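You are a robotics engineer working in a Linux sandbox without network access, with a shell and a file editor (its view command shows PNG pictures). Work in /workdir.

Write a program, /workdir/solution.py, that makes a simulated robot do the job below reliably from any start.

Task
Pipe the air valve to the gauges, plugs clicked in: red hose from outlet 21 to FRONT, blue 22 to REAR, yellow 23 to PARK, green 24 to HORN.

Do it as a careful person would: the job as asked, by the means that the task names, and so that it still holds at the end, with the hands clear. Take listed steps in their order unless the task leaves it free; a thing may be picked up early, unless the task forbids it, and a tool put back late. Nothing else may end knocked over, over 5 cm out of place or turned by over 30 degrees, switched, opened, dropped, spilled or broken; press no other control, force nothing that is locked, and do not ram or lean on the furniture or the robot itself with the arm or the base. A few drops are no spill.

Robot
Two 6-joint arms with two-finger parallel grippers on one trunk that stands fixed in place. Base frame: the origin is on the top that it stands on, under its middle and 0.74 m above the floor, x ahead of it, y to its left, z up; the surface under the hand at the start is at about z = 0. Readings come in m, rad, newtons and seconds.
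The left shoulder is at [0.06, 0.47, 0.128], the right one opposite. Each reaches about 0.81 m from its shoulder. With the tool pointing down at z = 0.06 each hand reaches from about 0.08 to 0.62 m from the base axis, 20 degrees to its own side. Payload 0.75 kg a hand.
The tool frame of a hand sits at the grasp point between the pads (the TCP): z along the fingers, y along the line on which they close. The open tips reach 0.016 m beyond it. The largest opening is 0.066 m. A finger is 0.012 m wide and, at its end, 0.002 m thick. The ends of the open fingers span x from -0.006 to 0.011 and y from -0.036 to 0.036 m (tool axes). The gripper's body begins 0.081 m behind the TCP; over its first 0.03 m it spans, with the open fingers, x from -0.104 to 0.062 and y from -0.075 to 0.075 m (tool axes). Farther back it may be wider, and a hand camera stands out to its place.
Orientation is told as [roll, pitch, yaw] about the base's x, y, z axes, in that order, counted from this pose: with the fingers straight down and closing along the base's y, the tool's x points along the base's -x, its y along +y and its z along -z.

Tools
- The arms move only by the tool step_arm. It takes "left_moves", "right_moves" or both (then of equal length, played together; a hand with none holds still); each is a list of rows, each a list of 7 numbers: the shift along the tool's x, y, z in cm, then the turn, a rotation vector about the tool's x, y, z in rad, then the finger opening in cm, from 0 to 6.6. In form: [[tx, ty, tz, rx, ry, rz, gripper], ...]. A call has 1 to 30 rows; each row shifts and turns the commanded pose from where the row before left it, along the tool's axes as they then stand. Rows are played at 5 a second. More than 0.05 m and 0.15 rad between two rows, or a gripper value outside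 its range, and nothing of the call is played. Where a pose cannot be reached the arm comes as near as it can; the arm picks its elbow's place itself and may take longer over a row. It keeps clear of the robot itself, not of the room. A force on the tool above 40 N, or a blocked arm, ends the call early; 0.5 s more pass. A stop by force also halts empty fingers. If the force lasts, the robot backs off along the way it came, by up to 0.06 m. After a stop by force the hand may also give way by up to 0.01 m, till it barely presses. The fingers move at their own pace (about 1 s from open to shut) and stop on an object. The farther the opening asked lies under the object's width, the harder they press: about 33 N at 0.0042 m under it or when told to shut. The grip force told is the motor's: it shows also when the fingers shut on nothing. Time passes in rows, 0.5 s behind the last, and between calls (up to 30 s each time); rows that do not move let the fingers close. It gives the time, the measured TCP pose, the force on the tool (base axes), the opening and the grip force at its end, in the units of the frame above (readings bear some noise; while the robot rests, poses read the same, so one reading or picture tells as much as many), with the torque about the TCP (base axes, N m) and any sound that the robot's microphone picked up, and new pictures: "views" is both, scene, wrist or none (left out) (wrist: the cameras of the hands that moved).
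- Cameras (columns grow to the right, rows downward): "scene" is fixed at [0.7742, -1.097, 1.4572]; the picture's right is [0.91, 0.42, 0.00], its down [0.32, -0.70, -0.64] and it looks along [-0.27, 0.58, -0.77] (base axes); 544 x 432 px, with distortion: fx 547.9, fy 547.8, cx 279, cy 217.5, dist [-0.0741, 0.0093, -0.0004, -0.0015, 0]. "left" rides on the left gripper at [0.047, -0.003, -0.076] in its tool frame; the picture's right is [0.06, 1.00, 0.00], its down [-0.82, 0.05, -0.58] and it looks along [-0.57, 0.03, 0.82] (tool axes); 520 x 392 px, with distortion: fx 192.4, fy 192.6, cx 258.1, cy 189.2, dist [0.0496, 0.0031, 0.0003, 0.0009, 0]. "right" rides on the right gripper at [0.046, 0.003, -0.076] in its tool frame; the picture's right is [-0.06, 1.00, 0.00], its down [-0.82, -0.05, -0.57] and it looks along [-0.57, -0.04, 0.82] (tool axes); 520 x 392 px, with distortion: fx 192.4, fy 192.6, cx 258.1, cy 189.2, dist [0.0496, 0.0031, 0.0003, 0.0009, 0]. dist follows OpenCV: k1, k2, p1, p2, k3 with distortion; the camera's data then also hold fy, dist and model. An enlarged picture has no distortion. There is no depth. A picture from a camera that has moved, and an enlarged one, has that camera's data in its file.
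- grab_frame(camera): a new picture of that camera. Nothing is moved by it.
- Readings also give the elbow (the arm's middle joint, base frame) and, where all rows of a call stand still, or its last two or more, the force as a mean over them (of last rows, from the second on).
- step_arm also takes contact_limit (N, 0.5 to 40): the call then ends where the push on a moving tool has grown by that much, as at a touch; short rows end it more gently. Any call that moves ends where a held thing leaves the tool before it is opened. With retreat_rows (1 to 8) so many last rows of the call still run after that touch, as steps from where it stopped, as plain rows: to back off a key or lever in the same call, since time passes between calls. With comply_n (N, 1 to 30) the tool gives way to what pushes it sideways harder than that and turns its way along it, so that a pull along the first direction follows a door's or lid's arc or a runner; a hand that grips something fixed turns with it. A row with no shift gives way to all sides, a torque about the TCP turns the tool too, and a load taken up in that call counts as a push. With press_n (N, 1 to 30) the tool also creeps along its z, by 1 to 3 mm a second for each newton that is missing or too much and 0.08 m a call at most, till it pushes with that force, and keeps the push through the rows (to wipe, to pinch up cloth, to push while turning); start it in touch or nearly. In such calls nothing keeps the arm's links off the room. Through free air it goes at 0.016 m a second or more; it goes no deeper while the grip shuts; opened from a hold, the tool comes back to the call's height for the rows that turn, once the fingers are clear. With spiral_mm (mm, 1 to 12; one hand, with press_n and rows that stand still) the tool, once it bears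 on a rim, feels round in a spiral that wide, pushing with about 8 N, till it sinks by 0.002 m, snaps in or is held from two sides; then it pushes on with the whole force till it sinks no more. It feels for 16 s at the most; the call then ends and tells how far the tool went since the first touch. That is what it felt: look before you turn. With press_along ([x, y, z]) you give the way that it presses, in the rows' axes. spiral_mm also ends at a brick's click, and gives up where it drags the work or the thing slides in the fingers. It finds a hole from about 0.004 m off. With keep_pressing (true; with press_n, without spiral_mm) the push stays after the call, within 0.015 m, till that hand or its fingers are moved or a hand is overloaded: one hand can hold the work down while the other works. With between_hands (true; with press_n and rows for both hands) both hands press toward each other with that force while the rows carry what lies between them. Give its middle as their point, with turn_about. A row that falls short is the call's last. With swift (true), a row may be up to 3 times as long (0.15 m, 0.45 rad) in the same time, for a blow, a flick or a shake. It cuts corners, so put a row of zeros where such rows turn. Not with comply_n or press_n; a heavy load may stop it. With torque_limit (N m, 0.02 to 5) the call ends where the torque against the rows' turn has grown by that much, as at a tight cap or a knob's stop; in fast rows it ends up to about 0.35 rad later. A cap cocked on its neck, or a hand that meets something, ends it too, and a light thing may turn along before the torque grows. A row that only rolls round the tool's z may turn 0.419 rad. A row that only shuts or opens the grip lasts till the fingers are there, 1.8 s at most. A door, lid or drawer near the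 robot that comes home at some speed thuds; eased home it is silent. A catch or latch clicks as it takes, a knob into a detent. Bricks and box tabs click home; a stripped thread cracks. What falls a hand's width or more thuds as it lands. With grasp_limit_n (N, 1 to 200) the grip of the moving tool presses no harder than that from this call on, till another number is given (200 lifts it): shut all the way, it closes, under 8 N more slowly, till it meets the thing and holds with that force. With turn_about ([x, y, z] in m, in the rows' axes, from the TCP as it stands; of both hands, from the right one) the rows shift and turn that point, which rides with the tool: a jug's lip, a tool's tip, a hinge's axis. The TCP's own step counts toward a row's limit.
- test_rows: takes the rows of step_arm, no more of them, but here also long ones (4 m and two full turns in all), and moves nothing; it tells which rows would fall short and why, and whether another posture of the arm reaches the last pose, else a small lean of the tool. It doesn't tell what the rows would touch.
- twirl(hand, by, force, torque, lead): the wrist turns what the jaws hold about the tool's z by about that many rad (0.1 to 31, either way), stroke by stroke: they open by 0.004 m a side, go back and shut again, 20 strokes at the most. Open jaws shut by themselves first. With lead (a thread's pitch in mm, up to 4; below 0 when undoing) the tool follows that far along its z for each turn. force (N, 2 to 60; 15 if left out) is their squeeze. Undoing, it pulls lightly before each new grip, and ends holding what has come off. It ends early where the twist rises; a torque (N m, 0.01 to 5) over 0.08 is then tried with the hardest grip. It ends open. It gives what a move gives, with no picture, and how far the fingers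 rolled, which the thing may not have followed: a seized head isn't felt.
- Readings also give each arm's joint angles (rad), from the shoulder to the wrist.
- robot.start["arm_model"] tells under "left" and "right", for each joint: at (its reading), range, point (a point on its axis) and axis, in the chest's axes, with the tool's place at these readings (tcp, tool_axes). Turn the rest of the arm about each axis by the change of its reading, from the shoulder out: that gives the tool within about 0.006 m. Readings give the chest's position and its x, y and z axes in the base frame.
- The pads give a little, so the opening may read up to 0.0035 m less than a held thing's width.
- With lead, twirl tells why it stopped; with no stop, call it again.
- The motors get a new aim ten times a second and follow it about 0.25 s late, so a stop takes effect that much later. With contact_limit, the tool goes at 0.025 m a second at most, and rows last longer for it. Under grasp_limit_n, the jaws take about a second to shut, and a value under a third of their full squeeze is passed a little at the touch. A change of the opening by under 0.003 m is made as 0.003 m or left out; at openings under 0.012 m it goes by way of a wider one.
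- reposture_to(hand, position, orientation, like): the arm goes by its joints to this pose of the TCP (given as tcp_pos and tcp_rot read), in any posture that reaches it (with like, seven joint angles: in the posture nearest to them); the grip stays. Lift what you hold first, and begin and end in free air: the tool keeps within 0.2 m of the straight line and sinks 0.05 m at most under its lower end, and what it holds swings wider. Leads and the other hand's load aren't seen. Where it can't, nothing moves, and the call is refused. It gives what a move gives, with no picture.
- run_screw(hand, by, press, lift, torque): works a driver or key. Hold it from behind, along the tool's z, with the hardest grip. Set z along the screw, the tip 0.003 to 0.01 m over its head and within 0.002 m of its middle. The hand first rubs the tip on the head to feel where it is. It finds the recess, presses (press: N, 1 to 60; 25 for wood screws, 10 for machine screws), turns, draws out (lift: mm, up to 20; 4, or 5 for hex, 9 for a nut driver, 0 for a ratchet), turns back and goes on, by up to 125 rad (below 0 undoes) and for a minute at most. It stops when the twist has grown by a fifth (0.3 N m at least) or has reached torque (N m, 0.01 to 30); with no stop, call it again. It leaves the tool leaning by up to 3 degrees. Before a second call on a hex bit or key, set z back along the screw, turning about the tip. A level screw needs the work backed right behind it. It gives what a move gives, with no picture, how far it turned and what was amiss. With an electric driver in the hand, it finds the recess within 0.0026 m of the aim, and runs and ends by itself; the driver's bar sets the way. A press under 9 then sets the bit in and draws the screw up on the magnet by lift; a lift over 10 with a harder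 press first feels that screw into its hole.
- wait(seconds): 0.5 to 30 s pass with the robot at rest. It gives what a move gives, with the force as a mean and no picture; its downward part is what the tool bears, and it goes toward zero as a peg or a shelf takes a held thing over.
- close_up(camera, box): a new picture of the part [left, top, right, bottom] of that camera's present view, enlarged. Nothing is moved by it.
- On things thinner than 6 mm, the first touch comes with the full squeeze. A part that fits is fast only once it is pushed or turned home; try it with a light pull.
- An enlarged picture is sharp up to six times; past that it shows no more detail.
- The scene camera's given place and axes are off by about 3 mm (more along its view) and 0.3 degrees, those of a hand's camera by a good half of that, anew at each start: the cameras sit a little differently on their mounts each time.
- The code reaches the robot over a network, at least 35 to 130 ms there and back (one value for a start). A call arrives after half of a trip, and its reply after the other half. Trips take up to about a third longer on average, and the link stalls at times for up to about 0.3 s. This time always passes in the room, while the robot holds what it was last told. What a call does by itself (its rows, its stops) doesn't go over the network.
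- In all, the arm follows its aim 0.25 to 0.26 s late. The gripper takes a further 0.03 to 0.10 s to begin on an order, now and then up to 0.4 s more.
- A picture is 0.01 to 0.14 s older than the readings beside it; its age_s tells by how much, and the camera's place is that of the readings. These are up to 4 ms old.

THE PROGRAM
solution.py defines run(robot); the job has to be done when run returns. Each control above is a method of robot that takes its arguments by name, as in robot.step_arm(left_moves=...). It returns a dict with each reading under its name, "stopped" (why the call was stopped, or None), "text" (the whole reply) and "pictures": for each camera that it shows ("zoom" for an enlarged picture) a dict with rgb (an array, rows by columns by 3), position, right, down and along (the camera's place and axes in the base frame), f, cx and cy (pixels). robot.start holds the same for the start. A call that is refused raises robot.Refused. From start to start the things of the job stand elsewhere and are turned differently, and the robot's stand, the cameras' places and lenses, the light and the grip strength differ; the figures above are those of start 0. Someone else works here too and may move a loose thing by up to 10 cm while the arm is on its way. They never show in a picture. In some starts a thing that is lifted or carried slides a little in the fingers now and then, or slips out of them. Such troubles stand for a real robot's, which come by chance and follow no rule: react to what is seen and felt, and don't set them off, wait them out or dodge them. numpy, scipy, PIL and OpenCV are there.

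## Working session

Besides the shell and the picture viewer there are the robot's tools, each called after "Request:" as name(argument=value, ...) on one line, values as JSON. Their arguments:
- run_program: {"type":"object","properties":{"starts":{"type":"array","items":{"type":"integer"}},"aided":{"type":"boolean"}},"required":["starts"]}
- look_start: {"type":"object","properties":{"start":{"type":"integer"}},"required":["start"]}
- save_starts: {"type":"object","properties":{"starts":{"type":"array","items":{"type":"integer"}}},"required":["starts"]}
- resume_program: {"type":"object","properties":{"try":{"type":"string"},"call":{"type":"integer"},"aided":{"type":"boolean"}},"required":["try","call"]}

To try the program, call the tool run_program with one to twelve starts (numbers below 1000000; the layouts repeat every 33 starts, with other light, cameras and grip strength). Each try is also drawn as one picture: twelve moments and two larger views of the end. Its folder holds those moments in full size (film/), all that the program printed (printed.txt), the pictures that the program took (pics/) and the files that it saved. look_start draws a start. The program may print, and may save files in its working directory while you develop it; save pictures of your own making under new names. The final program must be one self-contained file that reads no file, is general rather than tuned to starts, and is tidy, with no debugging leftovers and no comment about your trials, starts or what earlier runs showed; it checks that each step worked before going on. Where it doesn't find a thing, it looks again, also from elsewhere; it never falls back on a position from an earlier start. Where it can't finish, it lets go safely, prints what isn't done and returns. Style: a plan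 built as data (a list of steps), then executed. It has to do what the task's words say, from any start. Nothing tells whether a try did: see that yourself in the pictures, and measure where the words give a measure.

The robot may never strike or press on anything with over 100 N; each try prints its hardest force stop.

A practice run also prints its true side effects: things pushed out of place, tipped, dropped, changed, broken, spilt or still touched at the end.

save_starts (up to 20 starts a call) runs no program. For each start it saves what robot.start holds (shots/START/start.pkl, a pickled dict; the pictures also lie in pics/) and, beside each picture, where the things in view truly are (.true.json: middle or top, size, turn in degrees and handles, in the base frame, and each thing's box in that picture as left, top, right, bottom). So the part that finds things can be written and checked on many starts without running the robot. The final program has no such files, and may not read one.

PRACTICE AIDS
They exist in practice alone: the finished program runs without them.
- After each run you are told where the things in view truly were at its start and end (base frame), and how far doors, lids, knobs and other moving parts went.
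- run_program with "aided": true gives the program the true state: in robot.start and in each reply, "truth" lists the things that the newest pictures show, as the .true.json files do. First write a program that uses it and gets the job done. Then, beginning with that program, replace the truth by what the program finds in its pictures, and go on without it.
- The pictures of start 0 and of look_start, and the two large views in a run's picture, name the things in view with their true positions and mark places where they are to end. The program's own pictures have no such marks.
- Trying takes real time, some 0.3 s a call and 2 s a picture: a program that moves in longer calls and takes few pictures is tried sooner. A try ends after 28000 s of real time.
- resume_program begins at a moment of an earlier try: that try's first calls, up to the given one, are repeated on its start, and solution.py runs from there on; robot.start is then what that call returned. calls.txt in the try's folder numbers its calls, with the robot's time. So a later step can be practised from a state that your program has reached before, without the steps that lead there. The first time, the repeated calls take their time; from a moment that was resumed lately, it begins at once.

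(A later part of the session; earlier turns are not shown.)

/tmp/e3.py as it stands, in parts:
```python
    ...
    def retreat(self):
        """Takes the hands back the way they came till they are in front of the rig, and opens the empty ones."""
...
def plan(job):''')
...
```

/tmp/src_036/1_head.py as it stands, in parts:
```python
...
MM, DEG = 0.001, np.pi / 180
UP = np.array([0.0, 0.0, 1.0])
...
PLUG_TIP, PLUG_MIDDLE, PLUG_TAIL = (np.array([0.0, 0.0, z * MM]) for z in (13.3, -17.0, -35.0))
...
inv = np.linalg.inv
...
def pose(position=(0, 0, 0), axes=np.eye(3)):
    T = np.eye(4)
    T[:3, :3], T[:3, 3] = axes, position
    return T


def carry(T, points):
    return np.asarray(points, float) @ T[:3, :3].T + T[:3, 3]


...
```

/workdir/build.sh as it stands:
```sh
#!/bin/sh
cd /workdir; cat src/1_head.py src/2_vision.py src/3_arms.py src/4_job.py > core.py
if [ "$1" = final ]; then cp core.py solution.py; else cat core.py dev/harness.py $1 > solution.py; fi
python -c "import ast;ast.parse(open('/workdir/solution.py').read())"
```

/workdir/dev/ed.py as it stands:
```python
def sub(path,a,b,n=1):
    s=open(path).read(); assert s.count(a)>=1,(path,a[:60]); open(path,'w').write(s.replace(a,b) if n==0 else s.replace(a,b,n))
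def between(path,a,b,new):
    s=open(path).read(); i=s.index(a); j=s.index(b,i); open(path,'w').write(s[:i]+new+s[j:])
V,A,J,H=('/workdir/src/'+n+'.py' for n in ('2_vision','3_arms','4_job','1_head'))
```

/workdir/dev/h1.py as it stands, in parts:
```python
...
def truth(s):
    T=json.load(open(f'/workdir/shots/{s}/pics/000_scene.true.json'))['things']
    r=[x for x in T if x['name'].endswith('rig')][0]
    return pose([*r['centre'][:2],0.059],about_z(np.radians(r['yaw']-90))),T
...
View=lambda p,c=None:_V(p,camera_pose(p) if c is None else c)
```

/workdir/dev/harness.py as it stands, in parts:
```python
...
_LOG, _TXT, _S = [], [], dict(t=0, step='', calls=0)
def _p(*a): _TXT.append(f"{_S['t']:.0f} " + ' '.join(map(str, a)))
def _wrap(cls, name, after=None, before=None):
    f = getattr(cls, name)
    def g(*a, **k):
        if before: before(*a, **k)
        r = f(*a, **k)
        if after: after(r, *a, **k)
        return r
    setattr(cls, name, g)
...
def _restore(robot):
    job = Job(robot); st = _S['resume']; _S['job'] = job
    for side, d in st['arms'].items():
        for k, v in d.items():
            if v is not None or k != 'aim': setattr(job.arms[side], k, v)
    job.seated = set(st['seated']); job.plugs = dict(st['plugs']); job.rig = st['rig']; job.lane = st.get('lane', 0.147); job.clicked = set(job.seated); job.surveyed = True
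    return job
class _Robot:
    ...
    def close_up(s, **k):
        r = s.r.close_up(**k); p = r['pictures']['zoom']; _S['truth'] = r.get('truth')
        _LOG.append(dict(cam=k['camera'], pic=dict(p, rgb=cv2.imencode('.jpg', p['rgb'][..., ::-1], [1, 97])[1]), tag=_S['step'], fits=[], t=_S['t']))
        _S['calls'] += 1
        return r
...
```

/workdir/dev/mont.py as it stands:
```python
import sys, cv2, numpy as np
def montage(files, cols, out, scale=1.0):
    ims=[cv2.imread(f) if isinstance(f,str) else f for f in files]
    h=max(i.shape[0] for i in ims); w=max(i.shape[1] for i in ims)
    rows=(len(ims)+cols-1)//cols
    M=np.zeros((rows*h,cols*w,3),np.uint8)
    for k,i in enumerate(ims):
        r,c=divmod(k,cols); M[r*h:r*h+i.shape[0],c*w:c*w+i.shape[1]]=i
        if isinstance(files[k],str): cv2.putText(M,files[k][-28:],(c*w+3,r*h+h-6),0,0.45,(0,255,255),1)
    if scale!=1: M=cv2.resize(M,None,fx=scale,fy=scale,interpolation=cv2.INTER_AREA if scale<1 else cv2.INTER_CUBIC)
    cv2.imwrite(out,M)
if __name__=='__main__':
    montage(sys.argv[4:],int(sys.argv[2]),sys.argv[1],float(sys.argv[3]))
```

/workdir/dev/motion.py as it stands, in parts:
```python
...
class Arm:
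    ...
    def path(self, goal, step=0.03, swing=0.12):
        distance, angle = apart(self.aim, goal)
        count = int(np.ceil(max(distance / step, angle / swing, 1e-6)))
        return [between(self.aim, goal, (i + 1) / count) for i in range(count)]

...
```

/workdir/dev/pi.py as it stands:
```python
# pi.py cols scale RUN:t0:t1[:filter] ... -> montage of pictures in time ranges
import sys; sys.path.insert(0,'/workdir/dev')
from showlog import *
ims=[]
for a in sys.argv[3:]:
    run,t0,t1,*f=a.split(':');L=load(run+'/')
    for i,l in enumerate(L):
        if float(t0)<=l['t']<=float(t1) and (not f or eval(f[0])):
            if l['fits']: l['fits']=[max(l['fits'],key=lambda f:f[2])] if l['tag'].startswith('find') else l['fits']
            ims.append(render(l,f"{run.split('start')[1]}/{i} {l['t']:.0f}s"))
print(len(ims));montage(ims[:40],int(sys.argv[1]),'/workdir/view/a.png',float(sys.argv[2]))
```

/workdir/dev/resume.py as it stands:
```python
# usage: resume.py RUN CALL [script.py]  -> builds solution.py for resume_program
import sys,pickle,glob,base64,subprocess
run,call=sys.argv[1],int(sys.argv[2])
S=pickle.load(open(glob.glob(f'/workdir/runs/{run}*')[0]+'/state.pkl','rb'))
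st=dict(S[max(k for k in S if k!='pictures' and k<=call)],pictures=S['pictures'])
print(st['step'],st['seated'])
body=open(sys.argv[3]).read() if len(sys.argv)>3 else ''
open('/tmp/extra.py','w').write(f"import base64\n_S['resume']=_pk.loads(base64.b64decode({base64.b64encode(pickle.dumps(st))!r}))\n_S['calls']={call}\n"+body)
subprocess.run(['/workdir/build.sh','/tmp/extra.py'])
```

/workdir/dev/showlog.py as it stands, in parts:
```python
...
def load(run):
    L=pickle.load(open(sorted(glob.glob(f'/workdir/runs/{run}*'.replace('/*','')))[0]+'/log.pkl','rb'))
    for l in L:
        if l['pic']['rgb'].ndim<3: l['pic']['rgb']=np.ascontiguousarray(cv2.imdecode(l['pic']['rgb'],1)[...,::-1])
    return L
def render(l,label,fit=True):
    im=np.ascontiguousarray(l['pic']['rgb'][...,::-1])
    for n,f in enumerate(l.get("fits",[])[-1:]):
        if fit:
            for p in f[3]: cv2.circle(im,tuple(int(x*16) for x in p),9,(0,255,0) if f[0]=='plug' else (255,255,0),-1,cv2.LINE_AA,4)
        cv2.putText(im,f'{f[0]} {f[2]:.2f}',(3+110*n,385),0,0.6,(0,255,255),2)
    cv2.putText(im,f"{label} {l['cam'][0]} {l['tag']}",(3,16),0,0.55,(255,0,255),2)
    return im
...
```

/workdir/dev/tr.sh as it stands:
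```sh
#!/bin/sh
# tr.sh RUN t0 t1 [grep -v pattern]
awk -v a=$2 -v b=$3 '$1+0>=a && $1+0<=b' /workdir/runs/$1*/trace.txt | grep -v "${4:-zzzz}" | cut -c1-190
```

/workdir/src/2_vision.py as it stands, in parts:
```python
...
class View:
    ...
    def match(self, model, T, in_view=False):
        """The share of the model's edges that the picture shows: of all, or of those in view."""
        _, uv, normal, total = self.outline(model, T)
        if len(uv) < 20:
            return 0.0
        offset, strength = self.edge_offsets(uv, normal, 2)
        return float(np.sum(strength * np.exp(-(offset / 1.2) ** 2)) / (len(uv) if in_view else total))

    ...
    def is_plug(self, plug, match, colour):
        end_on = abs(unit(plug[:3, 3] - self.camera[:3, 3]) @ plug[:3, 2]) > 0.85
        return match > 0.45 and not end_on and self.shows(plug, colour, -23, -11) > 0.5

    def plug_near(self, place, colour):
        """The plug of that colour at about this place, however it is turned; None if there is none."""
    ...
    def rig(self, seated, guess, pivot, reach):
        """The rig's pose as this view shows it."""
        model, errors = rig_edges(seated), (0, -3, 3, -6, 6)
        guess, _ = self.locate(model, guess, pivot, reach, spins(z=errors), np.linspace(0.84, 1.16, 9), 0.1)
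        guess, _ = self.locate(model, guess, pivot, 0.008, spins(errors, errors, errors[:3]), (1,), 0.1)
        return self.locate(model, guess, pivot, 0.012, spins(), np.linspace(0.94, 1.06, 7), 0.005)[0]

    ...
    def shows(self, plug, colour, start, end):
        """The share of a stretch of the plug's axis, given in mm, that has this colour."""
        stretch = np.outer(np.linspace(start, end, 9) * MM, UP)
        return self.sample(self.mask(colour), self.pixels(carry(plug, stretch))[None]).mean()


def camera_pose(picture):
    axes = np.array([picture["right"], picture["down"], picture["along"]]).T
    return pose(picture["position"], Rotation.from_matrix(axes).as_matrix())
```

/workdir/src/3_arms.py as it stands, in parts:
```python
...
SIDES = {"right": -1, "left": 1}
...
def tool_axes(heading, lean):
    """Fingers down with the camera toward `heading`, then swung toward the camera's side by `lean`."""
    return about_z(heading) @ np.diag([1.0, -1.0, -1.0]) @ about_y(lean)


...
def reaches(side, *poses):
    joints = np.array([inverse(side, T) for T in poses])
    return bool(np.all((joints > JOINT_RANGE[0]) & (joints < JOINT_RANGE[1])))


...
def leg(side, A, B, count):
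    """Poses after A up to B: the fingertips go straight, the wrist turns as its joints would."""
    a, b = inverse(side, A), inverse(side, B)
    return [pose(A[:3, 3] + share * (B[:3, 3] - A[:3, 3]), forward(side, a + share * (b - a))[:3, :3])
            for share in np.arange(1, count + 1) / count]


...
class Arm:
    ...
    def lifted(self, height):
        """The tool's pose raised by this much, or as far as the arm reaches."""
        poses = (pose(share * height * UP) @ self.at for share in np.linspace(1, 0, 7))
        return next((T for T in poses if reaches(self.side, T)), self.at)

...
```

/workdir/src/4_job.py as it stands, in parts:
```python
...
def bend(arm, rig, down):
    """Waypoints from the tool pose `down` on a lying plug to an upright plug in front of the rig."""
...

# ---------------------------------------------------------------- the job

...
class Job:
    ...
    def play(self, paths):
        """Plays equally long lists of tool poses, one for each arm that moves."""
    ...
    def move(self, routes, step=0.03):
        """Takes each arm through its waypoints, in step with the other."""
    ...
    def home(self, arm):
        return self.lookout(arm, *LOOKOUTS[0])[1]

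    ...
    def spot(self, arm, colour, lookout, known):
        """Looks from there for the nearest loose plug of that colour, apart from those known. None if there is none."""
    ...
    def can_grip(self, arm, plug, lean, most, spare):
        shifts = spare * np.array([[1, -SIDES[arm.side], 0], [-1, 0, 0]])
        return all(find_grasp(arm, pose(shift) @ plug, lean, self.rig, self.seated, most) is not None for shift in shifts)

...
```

```bash
cd /workdir/dev && cp ed.py /tmp/ed.py && python /tmp/e3.py && ../build.sh; cat > c12.py <<'EOF'
# plug_near / is_plug on logged close looks: old accepted fits vs new
from h1 import *
from showlog import load
import glob,os
rng=np.random.default_rng(0);n=0;bad=[];nose=[];tt=0
for p in sorted(glob.glob('/workdir/runs/03[16]_*')):
    run=os.path.basename(p);L=load(run+'/')
    for i,l in enumerate(L):
        w=l['tag'].split()
        if not w or w[0] not in('find','take') or not l['fits']: continue
        colour=w[1];f=max(l['fits'],key=lambda f:f[2]);v=View(l['pic'])
        if f[2]>0.45 and v.shows(f[1],colour,-23,-11)>0.5:
            nose.append(v.shows(f[1],colour,3,12))
            if not v.is_plug(f[1],f[2],colour): bad.append((run[2:],i,w[0],round(f[2],2),round(float(nose[-1]),2)))
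            elif w[0]=='find' and len(l['fits'])==3 and rng.random()<0.25:
                t=time.time();P=v.plug_near(carry(l['fits'][0][4],PLUG_MIDDLE),colour);tt+=time.time()-t;n+=1
                if P is None or np.linalg.norm(P[:3,3]-f[1][:3,3])>0.008 or P[:3,2]@f[1][:3,2]<0.98: print(run,i,colour,None if P is None else (P[:3,2],f[1][:3,2],(P[:3,3]-f[1][:3,3])*1000,round(v.match(plug_edges,P),2),round(f[2],2)))
print(len(nose),np.percentile(nose,[50,90,95,99]),bad,n,tt/n)
EOF
python c12.py
```

```text
036_start19 324 yellow None
1283 [0.   0.11 1.   1.  ] [('1_start2', 68, 'find', 0.68, 0.67), ('1_start2', 91, 'find', 0.69, 0.78), ('1_start2', 96, 'find', 0.68, 0.67), ('1_start7', 117, 'find', 0.5, 1.0), ('1_start7', 121, 'find', 0.79, 1.0), ('1_start7', 124, 'find', 0.52, 1.0), ('6_start14', 42, 'find', 0.64, 1.0), ('6_start14', 55, 'find', 0.57, 0.0), ('6_start14', 67, 'find', 0.45, 0.0), ('6_start14', 76, 'find', 0.63, 1.0), ('6_start14', 117, 'find', 0.61, 0.0), ('6_start14', 203, 'find', 0.57, 1.0), ('6_start14', 204, 'find', 0.56, 1.0), ('6_start14', 205, 'find', 0.51, 1.0), ('6_start14', 211, 'find', 0.53, 1.0), ('6_start14', 226, 'find', 0.63, 0.89), ('6_start14', 232, 'find', 0.54, 0.0), ('6_start14', 269, 'find', 0.5, 1.0), ('6_start14', 289, 'find', 0.78, 1.0), ('6_start14', 293, 'find', 0.68, 1.0), ('6_start14', 297, 'find', 0.51, 1.0), ('6_start14', 307, 'find', 0.68, 1.0), ('6_start14', 319, 'find', 0.48, 1.0), ('6_start14', 321, 'find', 0.68, 1.0), ('6_start14', 332, 'find', 0.6, 1.0), ('6_start14', 334, 'find', 0.68, 1.0), ('6_start14', 338, 'find', 0.7, 1.0), ('6_start14', 347, 'find', 0.68, 1.0), ('6_start14', 351, 'find', 0.67, 1.0), ('6_start19', 56, 'find', 0.59, 1.0), ('6_start19', 139, 'find', 0.53, 1.0), ('6_start19', 140, 'find', 0.55, 1.0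), ('6_start19', 141, 'find', 0.49, 1.0), ('6_start19', 142, 'find', 0.46, 1.0), ('6_start19', 143, 'find', 0.46, 1.0), ('6_start19', 149, 'find', 0.75, 1.0), ('6_start19', 151, 'find', 0.51, 1.0), ('6_start19', 152, 'find', 0.6, 1.0), ('6_start19', 170, 'find', 0.65, 0.0), ('6_start19', 183, 'find', 0.56, 0.78), ('6_start19', 202, 'find', 0.63, 0.0), ('6_start19', 208, 'find', 0.51, 1.0), ('6_start19', 222, 'find', 0.64, 0.0), ('6_start19', 230, 'find', 0.63, 0.0), ('6_start19', 238, 'find', 0.64, 0.0), ('6_start19', 246, 'find', 0.64, 0.0), ('6_start19', 263, 'find', 0.65, 0.0), ('6_start19', 271, 'find', 0.45, 1.0), ('6_start19', 278, 'find', 0.48, 1.0), ('6_start19', 282, 'find', 0.6, 0.33), ('6_start19', 290, 'find', 0.45, 0.78), ('6_start19', 295, 'find', 0.69, 1.0), ('6_start19', 307, 'find', 0.75, 0.67), ('6_start19', 315, 'find', 0.57, 1.0), ('6_start19', 316, 'find', 0.57, 1.0), ('6_start19', 317, 'find', 0.5, 0.11), ('6_start19', 332, 'find', 0.57, 0.0), ('6_start19', 338, 'find', 0.8, 0.56), ('6_start19', 345, 'find', 0.5, 1.0), ('6_start19', 348, 'find', 0.62, 1.0), ('6_start19', 353, 'find', 0.79, 1.0), ('6_start19', 354, 'find', 0.79, 0.56), ('6_start2', 36, 'find', 0.67, 0.0), ('6_start2', 58, 'find', 0.64, 0.0), ('6_start2', 80, 'find', 0.59, 0.0), ('6_start2', 85, 'find', 0.58, 0.0), ('6_start2', 108, 'find', 0.58, 0.0), ('6_start2', 160, 'find', 0.48, 1.0), ('6_start2', 161, 'find', 0.47, 1.0), ('6_start2', 164, 'find', 0.49, 0.0), ('6_start2', 167, 'find', 0.52, 1.0), ('6_start2', 172, 'find', 0.6, 0.11), ('6_start2', 217, 'find', 0.68, 0.78), ('6_start2', 320, 'find', 0.61, 0.0), ('6_start2', 328, 'find', 0.6, 0.0), ('6_start2', 336, 'find', 0.58, 0.0), ('6_start24', 121, 'find', 0.54, 0.0), ('6_start24', 125, 'find', 0.56, 1.0), ('6_start24', 127, 'find',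 0.68, 1.0), ('6_start24', 128, 'find', 0.72, 1.0), ('6_start24', 132, 'find', 0.49, 1.0), ('6_start24', 134, 'find', 0.76, 1.0), ('6_start24', 144, 'find', 0.56, 1.0), ('6_start24', 147, 'find', 0.55, 1.0), ('6_start24', 148, 'find', 0.64, 0.0), ('6_start24', 149, 'find', 0.64, 1.0), ('6_start24', 154, 'find', 0.63, 1.0), ('6_start24', 164, 'find', 0.53, 1.0), ('6_start24', 169, 'find', 0.6, 1.0), ('6_start24', 170, 'find', 0.74, 1.0), ('6_start24', 172, 'find', 0.56, 0.0), ('6_start24', 174, 'find', 0.45, 1.0), ('6_start24', 191, 'find', 0.59, 0.67), ('6_start24', 192, 'find', 0.69, 0.0), ('6_start24', 194, 'find', 0.65, 0.0), ('6_start24', 198, 'find', 0.47, 1.0), ('6_start24', 208, 'find', 0.65, 1.0), ('6_start24', 212, 'find', 0.66, 1.0), ('6_start24', 213, 'find', 0.65, 0.56), ('6_start24', 214, 'find', 0.67, 1.0), ('6_start24', 216, 'find', 0.48, 1.0), ('6_start24', 218, 'find', 0.46, 1.0), ('6_start24', 230, 'find', 0.6, 0.0), ('6_start24', 231, 'find', 0.57, 1.0), ('6_start24', 234, 'find', 0.62, 1.0), ('6_start24', 237, 'find', 0.57, 1.0), ('6_start24', 239, 'find', 0.62, 0.0), ('6_start24', 243, 'find', 0.57, 1.0), ('6_start24', 253, 'find', 0.54, 1.0), ('6_start24', 258, 'find', 0.62, 1.0), ('6_start24', 265, 'find', 0.58, 0.0), ('6_start24', 275, 'find', 0.67, 1.0), ('6_start24', 278, 'find', 0.51, 1.0), ('6_start24', 283, 'find', 0.53, 0.0), ('6_start24', 287, 'find', 0.52, 1.0), ('6_start24', 301, 'find', 0.59, 0.78), ('6_start24', 302, 'find', 0.9, 1.0), ('6_start24', 304, 'find', 0.57, 1.0), ('6_start24', 305, 'find', 0.58, 1.0), ('6_start24', 306, 'find', 0.46, 1.0), ('6_start24', 308, 'find', 0.49, 1.0), ('6_start24', 318, 'find', 0.63, 1.0), ('6_start24', 321, 'find', 0.5, 1.0), ('6_start24', 323, 'find', 0.59, 0.78), ('6_start24', 324, 'find', 0.8, 1.0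), ('6_start24', 330, 'find', 0.47, 1.0), ('6_start27', 75, 'find', 0.62, 1.0), ('6_start7', 81, 'find', 0.46, 0.0), ('6_start7', 83, 'find', 0.54, 1.0), ('6_start7', 92, 'find', 0.47, 1.0), ('6_start7', 93, 'find', 0.53, 1.0), ('6_start7', 102, 'find', 0.47, 0.0), ('6_start7', 104, 'find', 0.61, 1.0), ('6_start7', 114, 'find', 0.51, 1.0), ('6_start7', 134, 'find', 0.52, 1.0), ('6_start7', 135, 'find', 0.86, 1.0), ('6_start7', 143, 'find', 0.51, 0.0), ('6_start7', 151, 'find', 0.57, 0.0), ('6_start7', 159, 'find', 0.6, 0.0), ('6_start7', 198, 'find', 0.6, 0.0)] 77 2.4257041788720466
```

```bash
cd /workdir/dev && cat > /tmp/v.py <<'EOF'
import sys; sys.path.insert(0,'/workdir/dev')
from showlog import *
ims=[]
for run,idx in (('031_start2',[68,91]),('031_start7',[121]),('036_start14',[42,55,117,289,307]),('036_start19',[149,170,222,282,338,354,324]),('036_start2',[36,58,172,217]),('036_start24',[148,213,302]),('036_start27',[75]),('036_start7',[135])):
    L=load(run+'/')
    for i in idx:
        l=L[i];l['fits']=[max(l['fits'],key=lambda f:f[2])];ims.append(render(l,f"{run.split('start')[1]}/{i}"))
montage(ims,6,'/workdir/view/a.png',0.5)
EOF
python /tmp/v.py
```

```text
(no output)
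```

View /workdir/view/a.png

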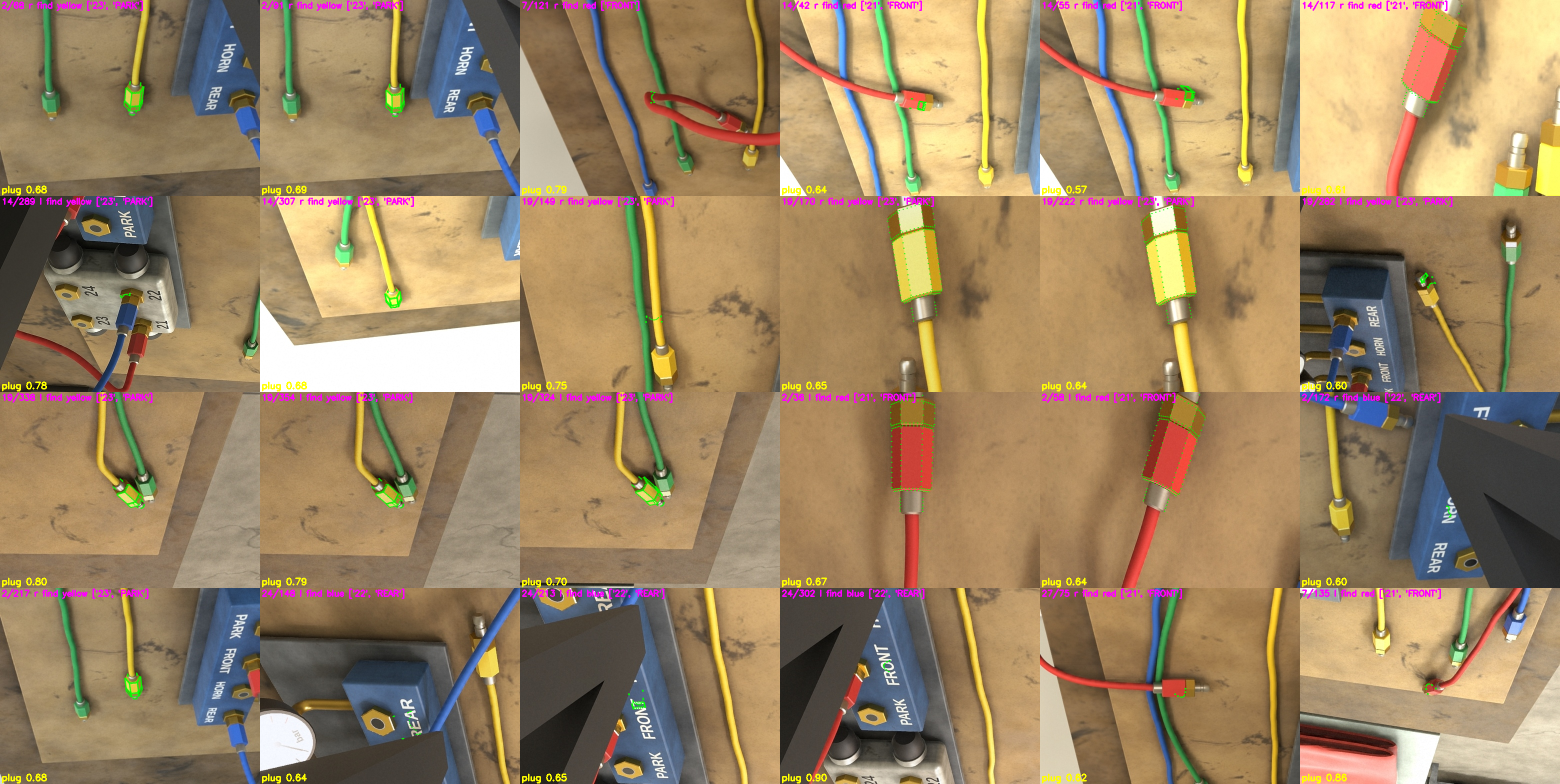

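```bash
cd /workdir/dev && python - <<'EOF'
from ed import *
sub(J,"(0.167, 0.255, 0.30), (0.17, 0.03, 0.30), (0.17, 0.38, 0.30),","(0.167, 0.255, 0.30), (0.17, 0.37, 0.30), (0.17, 0.03, 0.30),")
EOF
cat > x9.py <<'EOF'
def _shot(job, tag, colour='green'):
    R = job.robot; keep = _S['step']; _S['step'] = tag
    sc = R.start['pictures']['scene']; c = carry(inv(camera_pose(sc)), job.rig[:3, 3] + [0.10, 0, 0.10]); c = c[:2] / c[2] * sc['f'] + [sc['cx'], sc['cy']]
    x, y = np.clip(c - [150, 119], 0, [544 - 300, 432 - 238])
    R.close_up(camera='scene', box=[int(x), int(y), int(x) + 300, int(y) + 238])
    _p('TRUTH', tag, 'pic', len(_LOG) - 1, [carry(inv(job.rig), t['centre']) * 1000 for t in _S.get('truth') or [] if t['name'] == colour + ' hose plug'])
    _S['step'] = keep
_wrap(Job,'spot',lambda r,job,*a: job.holding() and _shot(job,'hung'))
_wrap(Job,'catch',lambda r,job,*a: _shot(job,'caught'))
_wrap(Job,'lay_down',lambda r,job,*a: _shot(job,'laid'))
def _run(R):
    job=_restore(R);job.arms['left'].held=None;job.arms['right'].target='24';job.arms['left'].target='HORN'
    for a in job.arms.values(): a.aim=a.at;a.port=None
    print([len(a.route) for a in job.arms.values()])
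    print(execute(job,RECOVERY) and execute(job,plan(job)))
EOF
cd .. && python dev/resume.py 031_start5 315 dev/x9.py
```

```text
lay_back  {'FRONT', '22', 'PARK', '21', '23', 'REAR'}
```

Request:
resume_program(try="031_start5", call=315, aided=true)

```text
start 5: the program ran to its end; ended at 908 s after 143 calls; force stops 0; side effects: none; picture: runs/037_start5/film.png
truly, at the start (base frame, m): red air hose middle [0.415, -0.01, 0.016]; red hose plug middle [0.412, -0.263, 0.019], turned -90.0 degrees; red hose plug middle [0.419, 0.244, 0.019], turned -89.0 degrees; blue air hose middle [0.495, -0.011, 0.016]; blue hose plug middle [0.492, -0.265, 0.019], turned -90.0 degrees; blue hose plug middle [0.499, 0.242, 0.019], turned -89.0 degrees; yellow air hose middle [0.374, -0.073, 0.016]; yellow hose plug middle [0.371, -0.327, 0.019], turned -90.0 degrees; yellow hose plug middle [0.378, 0.18, 0.019], turned -89.0 degrees; green air hose middle [0.454, -0.075, 0.016]; green hose plug middle [0.451, -0.328, 0.019], turned -90.0 degrees; green hose plug middle [0.458, 0.179, 0.019], turned -89.0 degrees; air valve test rig middle [0.269, -0.04, 0.058], turned 89.0 degrees; air valve job board middle [0.357, -0.041, 0.006], turned 89.0 degrees
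truly, at the end (base frame, m): red air hose middle [0.287, -0.078, 0.195]; red hose plug middle [0.296, -0.191, 0.07], turned 67.0 degrees; red hose plug middle [0.291, 0.034, 0.07], turned 72.0 degrees; blue air hose middle [0.282, 0.003, 0.187]; blue hose plug middle [0.297, -0.131, 0.07], turned 0.0 degrees; blue hose plug middle [0.293, 0.144, 0.07], turned 85.0 degrees; yellow air hose middle [0.268, -0.107, 0.198]; yellow hose plug middle [0.236, -0.19, 0.07], turned 74.0 degrees; yellow hose plug middle [0.29, -0.021, 0.07], turned 2.0 degrees; green air hose middle [0.243, -0.002, 0.188]; green hose plug middle [0.237, -0.13, 0.071], turned 113.0 degrees; green hose plug middle [0.292, 0.089, 0.07], turned -37.0 degrees; air valve job board middle [0.356, -0.041, 0.006], turned 89.0 degrees; air valve test rig middle [0.267, -0.041, 0.058], turned 89.0 degrees
[14, 14]
True
seated 8 real 489
```

```bash
cd /workdir && dev/tr.sh 037_start5 0 760 "plug q" | sed -E "s/array//g; s/[()]//g; s/ +/ /g" | head -70; python dev/pi.py 4 0.7 "037_start5:0:720:l['cam']=='scene' or l['t']<690"
```

```text
0 STEP retreat call 315
644 moved right [-1.3 1.7 4.3]
644 moved left [-1.7 5.6 4.2]
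646 !! call 317 ['heard: thud']
646 moved left [-0.7 -0.4 0.6]
646 STEP catch right call 318
650 moved right [-1.2 -2.8 9.9]
650 moved left [-2.6 1.9 6.2]
652 moved left [1.9 3.4 0.9]
652 TRUTH hung pic 2 [[163., -80., 322.], [103.7, -37.8, -24. ]]
656 moved right [-3.6 -4.1 14.1]
656 moved left [-3.5 1.5 6.1]
658 moved left [1.7 4.4 7.5]
658 TRUTH hung pic 4 [[176.7, -70.6, 310. ], [104.6, -33.8, -26. ]]
660 moved right [1. 3. 0.8] UNREACH [0] [0.54, 0.53, 0.38, 0.55, 1.77, -0.76]
660 moved left [-2. 3.6 3.7]
662 moved left [ 2.5 4.3 14. ]
662 TRUTH hung pic 7 [[169.5, -94.8, 323. ], [104.7, -37.8, -24. ]]
662 TRUTH caught pic 8 [[169.5, -94.8, 323. ], [104.7, -37.8, -24. ]]
662 STEP lay_down call 333
671 moved right [ 3.7 4.2 12.3]
673 moved right [ 3.6 6.8 13. ]
676 moved right [-1.3 -1.2 -0.6]
678 moved right [-0.2 0.9 5.5]
678 moved left [-3.6 -0.2 0.7]
678 TRUTH laid pic 9 [[ 207.3, -282.7, -40. ], [ 90.9, 19.8, -40. ]]
678 STEP find green ['24', 'HORN'] call 339
679 moved right [-0.4 1. 5.7]
679 moved left [-2.9 0.7 0.9]
684 moved right [-0.7 0.9 5.7]
684 moved left [-2.8 0.7 1.9]
686 moved right [-1.2 0.8 6. ]
686 moved left [-2.6 0.7 2.3]
686 found {'24': [ 191.2, -295.7, -36.5], [-1. , -0.2, 0. ], 'HORN': [ 85. , 36.7, -44.3], [-1. , 0.1, 0.1]}
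686 STEP make_room green ['24', 'HORN'] call 346
686 STEP take green 24 0.2617993877991494 call 346
690 moved right [0. 1.1 9.3]
691 moved right [ 4.1 1.9 13.5]
699 settled [-0.1 -0.3 1.5] 0.2
702 moved right [4.1 0.6 9.1]
703 held [20.8 0.8 12.5] 77.7 off [ 0.8 -0.2 3.2] w 0.0152 TRUE z 0.02 tilt 91
703 gripped right z 0.0287 F [ 0. -1.1 6.4]
703 STEP shift right call 356
710 moved right [ 2.9 -0.9 7. ]
713 moved right [ 3.9 -0.2 9.6]
716 moved right [-2.1 -1.7 -6.7]
716 STEP find green ['24', 'HORN'] call 360
718 moved right [-1.8 2.7 -5.5]
718 moved left [-1.6 1.6 3.9]
722 moved right [-2.2 2.7 -3.5]
722 moved left [-1.5 1.6 4. ]
726 moved right [-2. 2.5 -3.1]
726 moved left [-1.5 1.7 4. ]
726 found {'24': [ 208.3, -329. , -37.4], [-0.1, -1. , 0. ], 'HORN': [ 99.6, 202.9, -40.4], [-0.3, 1. , 0. ]}
726 STEP take green HORN 0.2617993877991494 call 367
728 moved left [-2.3 2.5 5.9]
729 moved left [-1.2 3.8 7.3]
737 settled [0.1 0.3 0.3] 0.3
740 moved left [ 2.4 -1.7 8.9]
742 held [18. 1.8 12. ] 76.8 off [ 1.6 -0.4 6. ] w 0.0154 TRUE z 0.019 tilt 91
742 gripped left z 0.0291 F [ 0.9 -0.6 5.9]
742 STEP shift left call 377
744 moved left [-1.1 -1.6 -4.3]
747 moved left [ 1.8 -2.7 9.5]
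751 moved left [-2.2 2.4 -8.2]
751 STEP find green ['24', 'HORN'] call 381
752 moved right [-1.8 1.8 -0.1]
752 moved left [-1.7 1.9 -8.5]
756 moved right [-2.1 1.8 0.1]
756 moved left [-1.8 1.4 -6.9]
15
```

View /workdir/view/a.png

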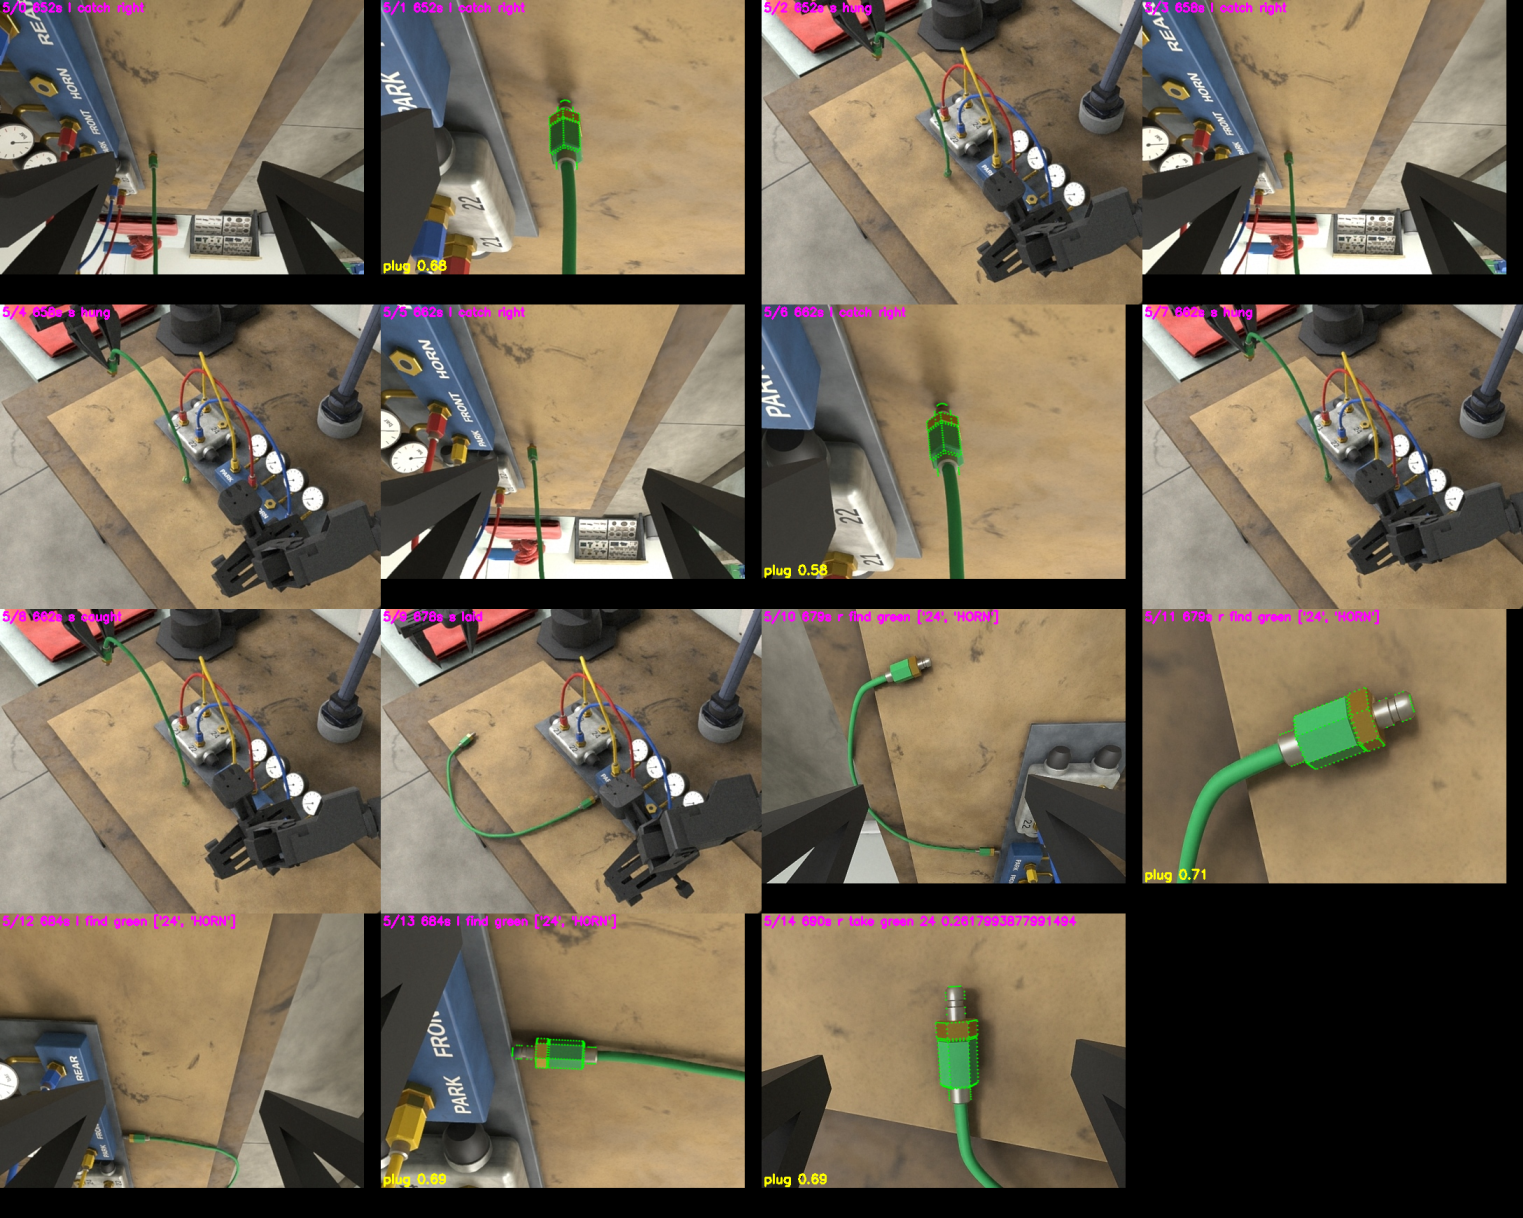

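```bash
cd /workdir/dev && cat > s11.py <<'EOF'
from h1 import *
Y={s:[] for s in SIDES};opts=((0.17,0.35,-45),(0.17,0.36,-52),(0.17,0.38,-52),(0.17,0.38,-60),(0.17,0.40,-60),(0.17,0.40,-68))
for s in range(33):
    W,T=truth(s)
    for side,o in SIDES.items():
        row=[]
        for x,z,lean in opts:
            ok=[y for y in np.arange(0.0,0.6,0.01) if reaches(side,W@pose((x,y*o,z),tool_axes(o*np.pi/2,lean*DEG)))] or [9]
            row+=[o*carry(W,[x,ok[0]*o,z])[1],o*carry(W,[x,ok[-1]*o,z])[1]]
        Y[side].append(row)
print(opts)
for side in SIDES: print(side,'min',np.min(Y[side],0),'\n   med',np.median(Y[side],0),'\n   max',np.max(Y[side],0))
EOF
python s11.py; cat > x10.py <<'EOF'
exec_=1
def _shot(job, tag, colour='green'):
    R = job.robot; keep = _S['step']; _S['step'] = tag
    sc = R.start['pictures']['scene']; c = carry(inv(camera_pose(sc)), job.rig[:3, 3] + [0.10, 0, 0.15]); c = c[:2] / c[2] * sc['f'] + [sc['cx'], sc['cy']]
    x, y = np.clip(c - [150, 119], 0, [544 - 300, 432 - 238])
    R.close_up(camera='scene', box=[int(x), int(y), int(x) + 300, int(y) + 238])
    print(round(_S['t'],1), tag, [(carry(inv(job.rig), t['centre']) * 1000).round().tolist() for t in _S.get('truth') or [] if t['name'] == colour + ' hose plug'])
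    _S['step'] = keep
def _run(R):
    job=_restore(R);job.arms['left'].held=None;arm=job.arms['right'];arm.target='24';job.arms['left'].target='HORN'
    for a in job.arms.values(): a.aim=a.at;a.port=None
    job.retreat();job.move({job.arms['left']:[job.home(job.arms['left'])]})
    for x,y,z,lean,n in ((0.17,0.15,0.36,-52,5),(0.17,0.15,0.33,-52,1),(0.17,0.15,0.31,-52,1),(0.17,0.17,0.38,-60,3)):
        T=job.rig@pose((x,-y,z),tool_axes(-np.pi/2,lean*DEG));print(reaches('right',T));job.move({arm:[T]},step=0.015)
        for k in range(n):
            _shot(job,f'{z} {lean}');job.play({arm:[arm.aim]*(1+k)})
EOF
cd .. && python dev/resume.py 031_start5 315 dev/x10.py
```

```text
((0.17, 0.35, -45), (0.17, 0.36, -52), (0.17, 0.38, -52), (0.17, 0.38, -60), (0.17, 0.4, -60), (0.17, 0.4, -68))
right min [ 0.05  0.35  0.02  0.38  0.05  0.35  0.    0.38  0.03  0.35 -0.02  0.38] 
   med [0.11 0.45 0.08 0.45 0.12 0.44 0.06 0.46 0.1  0.44 0.04 0.47] 
   max [0.25 0.49 0.19 0.49 8.89 8.89 0.16 0.48 8.89 8.89 0.13 0.49]
left min [ 0.05  0.4   0.02  0.41  0.05  0.39 -0.    0.42  0.03  0.38 -0.02  0.43] 
   med [0.11 0.47 0.08 0.47 0.12 0.45 0.06 0.47 0.1  0.45 0.04 0.48] 
   max [0.17 0.5  0.15 0.5  0.2  0.48 0.15 0.49 0.17 0.48 0.15 0.5 ]
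lay_back  {'PARK', 'FRONT', 'REAR', '21', '23', '22'}
```

Request:
resume_program(try="031_start5", call=315, aided=true)

```text
start 5: the program ran to its end; ended at 666 s after 29 calls; force stops 0; side effects: air green hose a is still touched; picture: runs/038_start5/film.png
truly, at the start (base frame, m): red air hose middle [0.415, -0.01, 0.016]; red hose plug middle [0.412, -0.263, 0.019], turned -90.0 degrees; red hose plug middle [0.419, 0.244, 0.019], turned -89.0 degrees; blue air hose middle [0.495, -0.011, 0.016]; blue hose plug middle [0.492, -0.265, 0.019], turned -90.0 degrees; blue hose plug middle [0.499, 0.242, 0.019], turned -89.0 degrees; yellow air hose middle [0.374, -0.073, 0.016]; yellow hose plug middle [0.371, -0.327, 0.019], turned -90.0 degrees; yellow hose plug middle [0.378, 0.18, 0.019], turned -89.0 degrees; green air hose middle [0.454, -0.075, 0.016]; green hose plug middle [0.451, -0.328, 0.019], turned -90.0 degrees; green hose plug middle [0.458, 0.179, 0.019], turned -89.0 degrees; air valve test rig middle [0.269, -0.04, 0.058], turned 89.0 degrees; air valve job board middle [0.357, -0.041, 0.006], turned 89.0 degrees
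truly, at the end (base frame, m): red air hose middle [0.287, -0.078, 0.195]; red hose plug middle [0.296, -0.191, 0.07], turned 66.0 degrees; blue air hose middle [0.286, 0.007, 0.188]; blue hose plug middle [0.297, -0.131, 0.07], turned -3.0 degrees; yellow air hose middle [0.268, -0.107, 0.198]; yellow hose plug middle [0.236, -0.19, 0.07], turned 73.0 degrees; yellow hose plug middle [0.29, -0.021, 0.07], turned 1.0 degrees; green air hose middle [0.409, -0.154, 0.311]; green hose plug middle [0.431, -0.209, 0.436], turned 89.0 degrees; green hose plug middle [0.404, -0.139, 0.064], turned 127.0 degrees; air valve job board middle [0.357, -0.041, 0.006], turned 89.0 degrees; air valve test rig middle [0.267, -0.041, 0.058], turned 89.0 degrees
True
650.5 0.36 -52 [[165.0, -146.0, 356.0], [114.0, -8.0, 5.0]]
651.4 0.36 -52 [[165.0, -147.0, 357.0], [150.0, -83.0, -13.0]]
652.5 0.36 -52 [[165.0, -147.0, 357.0], [154.0, -107.0, -16.0]]
653.9 0.36 -52 [[165.0, -147.0, 357.0], [149.0, -95.0, -18.0]]
655.4 0.36 -52 [[165.0, -147.0, 357.0], [134.0, -45.0, -13.0]]
True
658.2 0.33 -52 [[172.0, -145.0, 321.0], [145.0, -93.0, -24.0]]
True
660.2 0.31 -52 [[172.0, -146.0, 301.0], [144.0, -89.0, -25.0]]
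True
662.7 0.38 -60 [[165.0, -164.0, 377.0], [129.0, -82.0, 8.0]]
663.6 0.38 -60 [[165.0, -164.0, 377.0], [143.0, -100.0, 4.0]]
664.7 0.38 -60 [[165.0, -164.0, 377.0], [137.0, -97.0, 5.0]]
seated 6 real 48
```

```bash
cd /workdir/dev && python - <<'EOF'
from ed import *
between(J,"def hoisted(","# ---------------------------------------------------------------- the job",'''def hoisted(arm, rig, x):
    """The innermost tool pose at this x of the rig's frame from which a hose hangs just clear of the board."""
    outward = SIDES[arm.side]
    poses = [rig @ pose((x, y * outward, 0.365), tool_axes(outward * np.pi / 2, -55 * DEG)) for y in np.arange(-0.1, 0.36, 0.01)]
    return next((T for T in poses if reaches(arm.side, T)), poses[-1])


''')
between(J,"HOISTS = [","SIDEWAYS =",'''HOISTS = (0.175, 0.19, 0.165)  # x in the rig's frame
HANG = 0.065  # how far inward of the hand the loose end of a hoisted hose hangs
''')
between(J,"            x, z = next(self.hoists)","            if plug is not None and self.can_grip(other",'''            top = hoisted(arm, self.rig, next(self.hoists))
            arm.route = bend(arm, self.rig, places[arm] @ inv(arm.held)) + [top]
            self.move({arm: [arm.lifted(np.clip(0.15 - arm.at[2, 3], 0, 0.08)), top], other: [self.home(other)] * 2}, step=0.02)
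            # Its swing dies down for a while; standing on its nose stops it.
            self.play({arm: [top] * 14 + leg(arm.side, top, pose(-0.033 * UP) @ top, 11)})
            x, y, _ = (inv(self.rig) @ top)[:3, 3]
            plug = self.spot(other, colour, (x - 0.02, HANG - SIDES[arm.side] * y, 0.23, 44), [arm.at @ arm.held])
''')
sub(J,"range(slant, 45 if x > 0.1 else 21, 8)","range(slant, 53 if x > 0.1 else 21, 8)")
sub('x9.py',"print(execute(job,RECOVERY) and execute(job,plan(job)))","print(execute(job,RECOVERY) and execute(job,plan(job)[:1]))")
EOF
cd .. && python dev/resume.py 031_start5 315 dev/x9.py
```

```text
lay_back  {'PARK', '23', 'FRONT', '22', '21', 'REAR'}
```

Request:
resume_program(try="031_start5", call=315, aided=true)

```text
start 5: the program ran to its end; ended at 712 s after 39 calls; force stops 0; side effects: none; picture: runs/039_start5/film.png
truly, at the start (base frame, m): red air hose middle [0.415, -0.01, 0.016]; red hose plug middle [0.412, -0.263, 0.019], turned -90.0 degrees; red hose plug middle [0.419, 0.244, 0.019], turned -89.0 degrees; blue air hose middle [0.495, -0.011, 0.016]; blue hose plug middle [0.492, -0.265, 0.019], turned -90.0 degrees; blue hose plug middle [0.499, 0.242, 0.019], turned -89.0 degrees; yellow air hose middle [0.374, -0.073, 0.016]; yellow hose plug middle [0.371, -0.327, 0.019], turned -90.0 degrees; yellow hose plug middle [0.378, 0.18, 0.019], turned -89.0 degrees; green air hose middle [0.454, -0.075, 0.016]; green hose plug middle [0.451, -0.328, 0.019], turned -90.0 degrees; green hose plug middle [0.458, 0.179, 0.019], turned -89.0 degrees; air valve test rig middle [0.269, -0.04, 0.058], turned 89.0 degrees; air valve job board middle [0.357, -0.041, 0.006], turned 89.0 degrees
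truly, at the end (base frame, m): red air hose middle [0.287, -0.078, 0.195]; red hose plug middle [0.296, -0.191, 0.07], turned 66.0 degrees; red hose plug middle [0.291, 0.034, 0.07], turned 72.0 degrees; blue air hose middle [0.286, 0.007, 0.188]; blue hose plug middle [0.297, -0.131, 0.07], turned -2.0 degrees; blue hose plug middle [0.293, 0.144, 0.07], turned 83.0 degrees; yellow air hose middle [0.268, -0.107, 0.198]; yellow hose plug middle [0.236, -0.19, 0.07], turned 73.0 degrees; yellow hose plug middle [0.29, -0.021, 0.07], turned 1.0 degrees; green air hose middle [0.395, -0.043, 0.017]; green hose plug middle [0.421, -0.273, 0.019], turned 57.0 degrees; green hose plug middle [0.407, 0.209, 0.019], turned 176.0 degrees; air valve job board middle [0.357, -0.041, 0.006], turned 89.0 degrees; air valve test rig middle [0.267, -0.041, 0.058], turned 89.0 degrees
[14, 14]
True
seated 6 real 138
```

```bash
cd /workdir && dev/tr.sh 039_start5 0 760 "moved" | sed -E "s/array//g; s/[()]//g; s/ +/ /g" | head -40; python dev/pi.py 5 0.55 "039_start5:0:760"
```

```text
0 STEP retreat call 315
646 !! call 317 ['heard: thud']
646 STEP catch right call 318
658 pic 1 plug q 0.38 d [-1.5 11.5 10.2] rot [ 4.9 -14.3 -19.9]
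658 pic 1 plug q 0.49 d [-0.1 1.6 1. ] rot [-9.1 1.9 -2.4]
658 pic 1 plug q 0.59 d [-1.3 1.8 6.4] rot [-17.8 2.5 -4.2]
658 TRUTH hung pic 2 [[176.9, -43.5, 321. ], [180.6, -0.4, -24. ]]
658 STEP take green HORN call 324
664 pic 3 plug q 0.76 d [-3.7 -7.9 2.4] rot [-2.6 0.6 -1. ]
665 pic 4 plug q 0.70 d [ 1.3 0.2 -0.7] rot [-0.7 -0.5 -0.1]
677 settled [ 0.9 0. -0.4] 0.4
681 pic 5 plug q 0.68 d [1.6 0.9 1.3] rot [-0.6 0.1 1. ]
681 pic 6 plug q 0.61 d [0.4 1.1 0.4] rot [-0.2 0. -0.7]
681 held [16.5 1.7 19.1] 51.2 off [ 1.6 -3.4 1.4] w 0.0152 TRUE z 0.036 tilt 26
681 gripped left z 0.0437 F [-1.6 1.3 -0.4]
681 TRUTH caught pic 7 [[175.9, -43.6, 323. ], [179.6, -0.4, -23. ]]
681 STEP lay_down call 336
703 TRUTH laid pic 8 [[ 147.7, -233.5, -39. ], [134.8, 250.3, -40. ]]
703 STEP find green ['24', 'HORN'] call 346
704 pic 10 plug q 0.76 d [ 0.1 -9.2 3.3] rot [97.3 -2.7 84. ]
704 pic 10 plug q 0.77 d [-0.1 0.1 -0.1] rot [0.2 0.3 0.1]
704 pic 10 plug q 0.48 d [ 1.1 -0.5 -0.7] rot [-2.5 -3.7 -1.3]
708 pic 12 plug q 0.77 d [0.2 1.6 1.9] rot [ 3.2 123.8 127.5]
708 pic 12 plug q 0.77 d [-0. -0. -0.] rot [-0. 0. 0.]
708 pic 12 plug q 0.45 d [-0.1 0.8 -1.3] rot [ 7.1 -0.3 -0.9]
712 found {'24': [ 156. , -249.7, -35.2], [ 0.8, -0.6, 0.1], 'HORN': [130.7, 274.9, -37.1], [0., 1., 0.]}
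14
```

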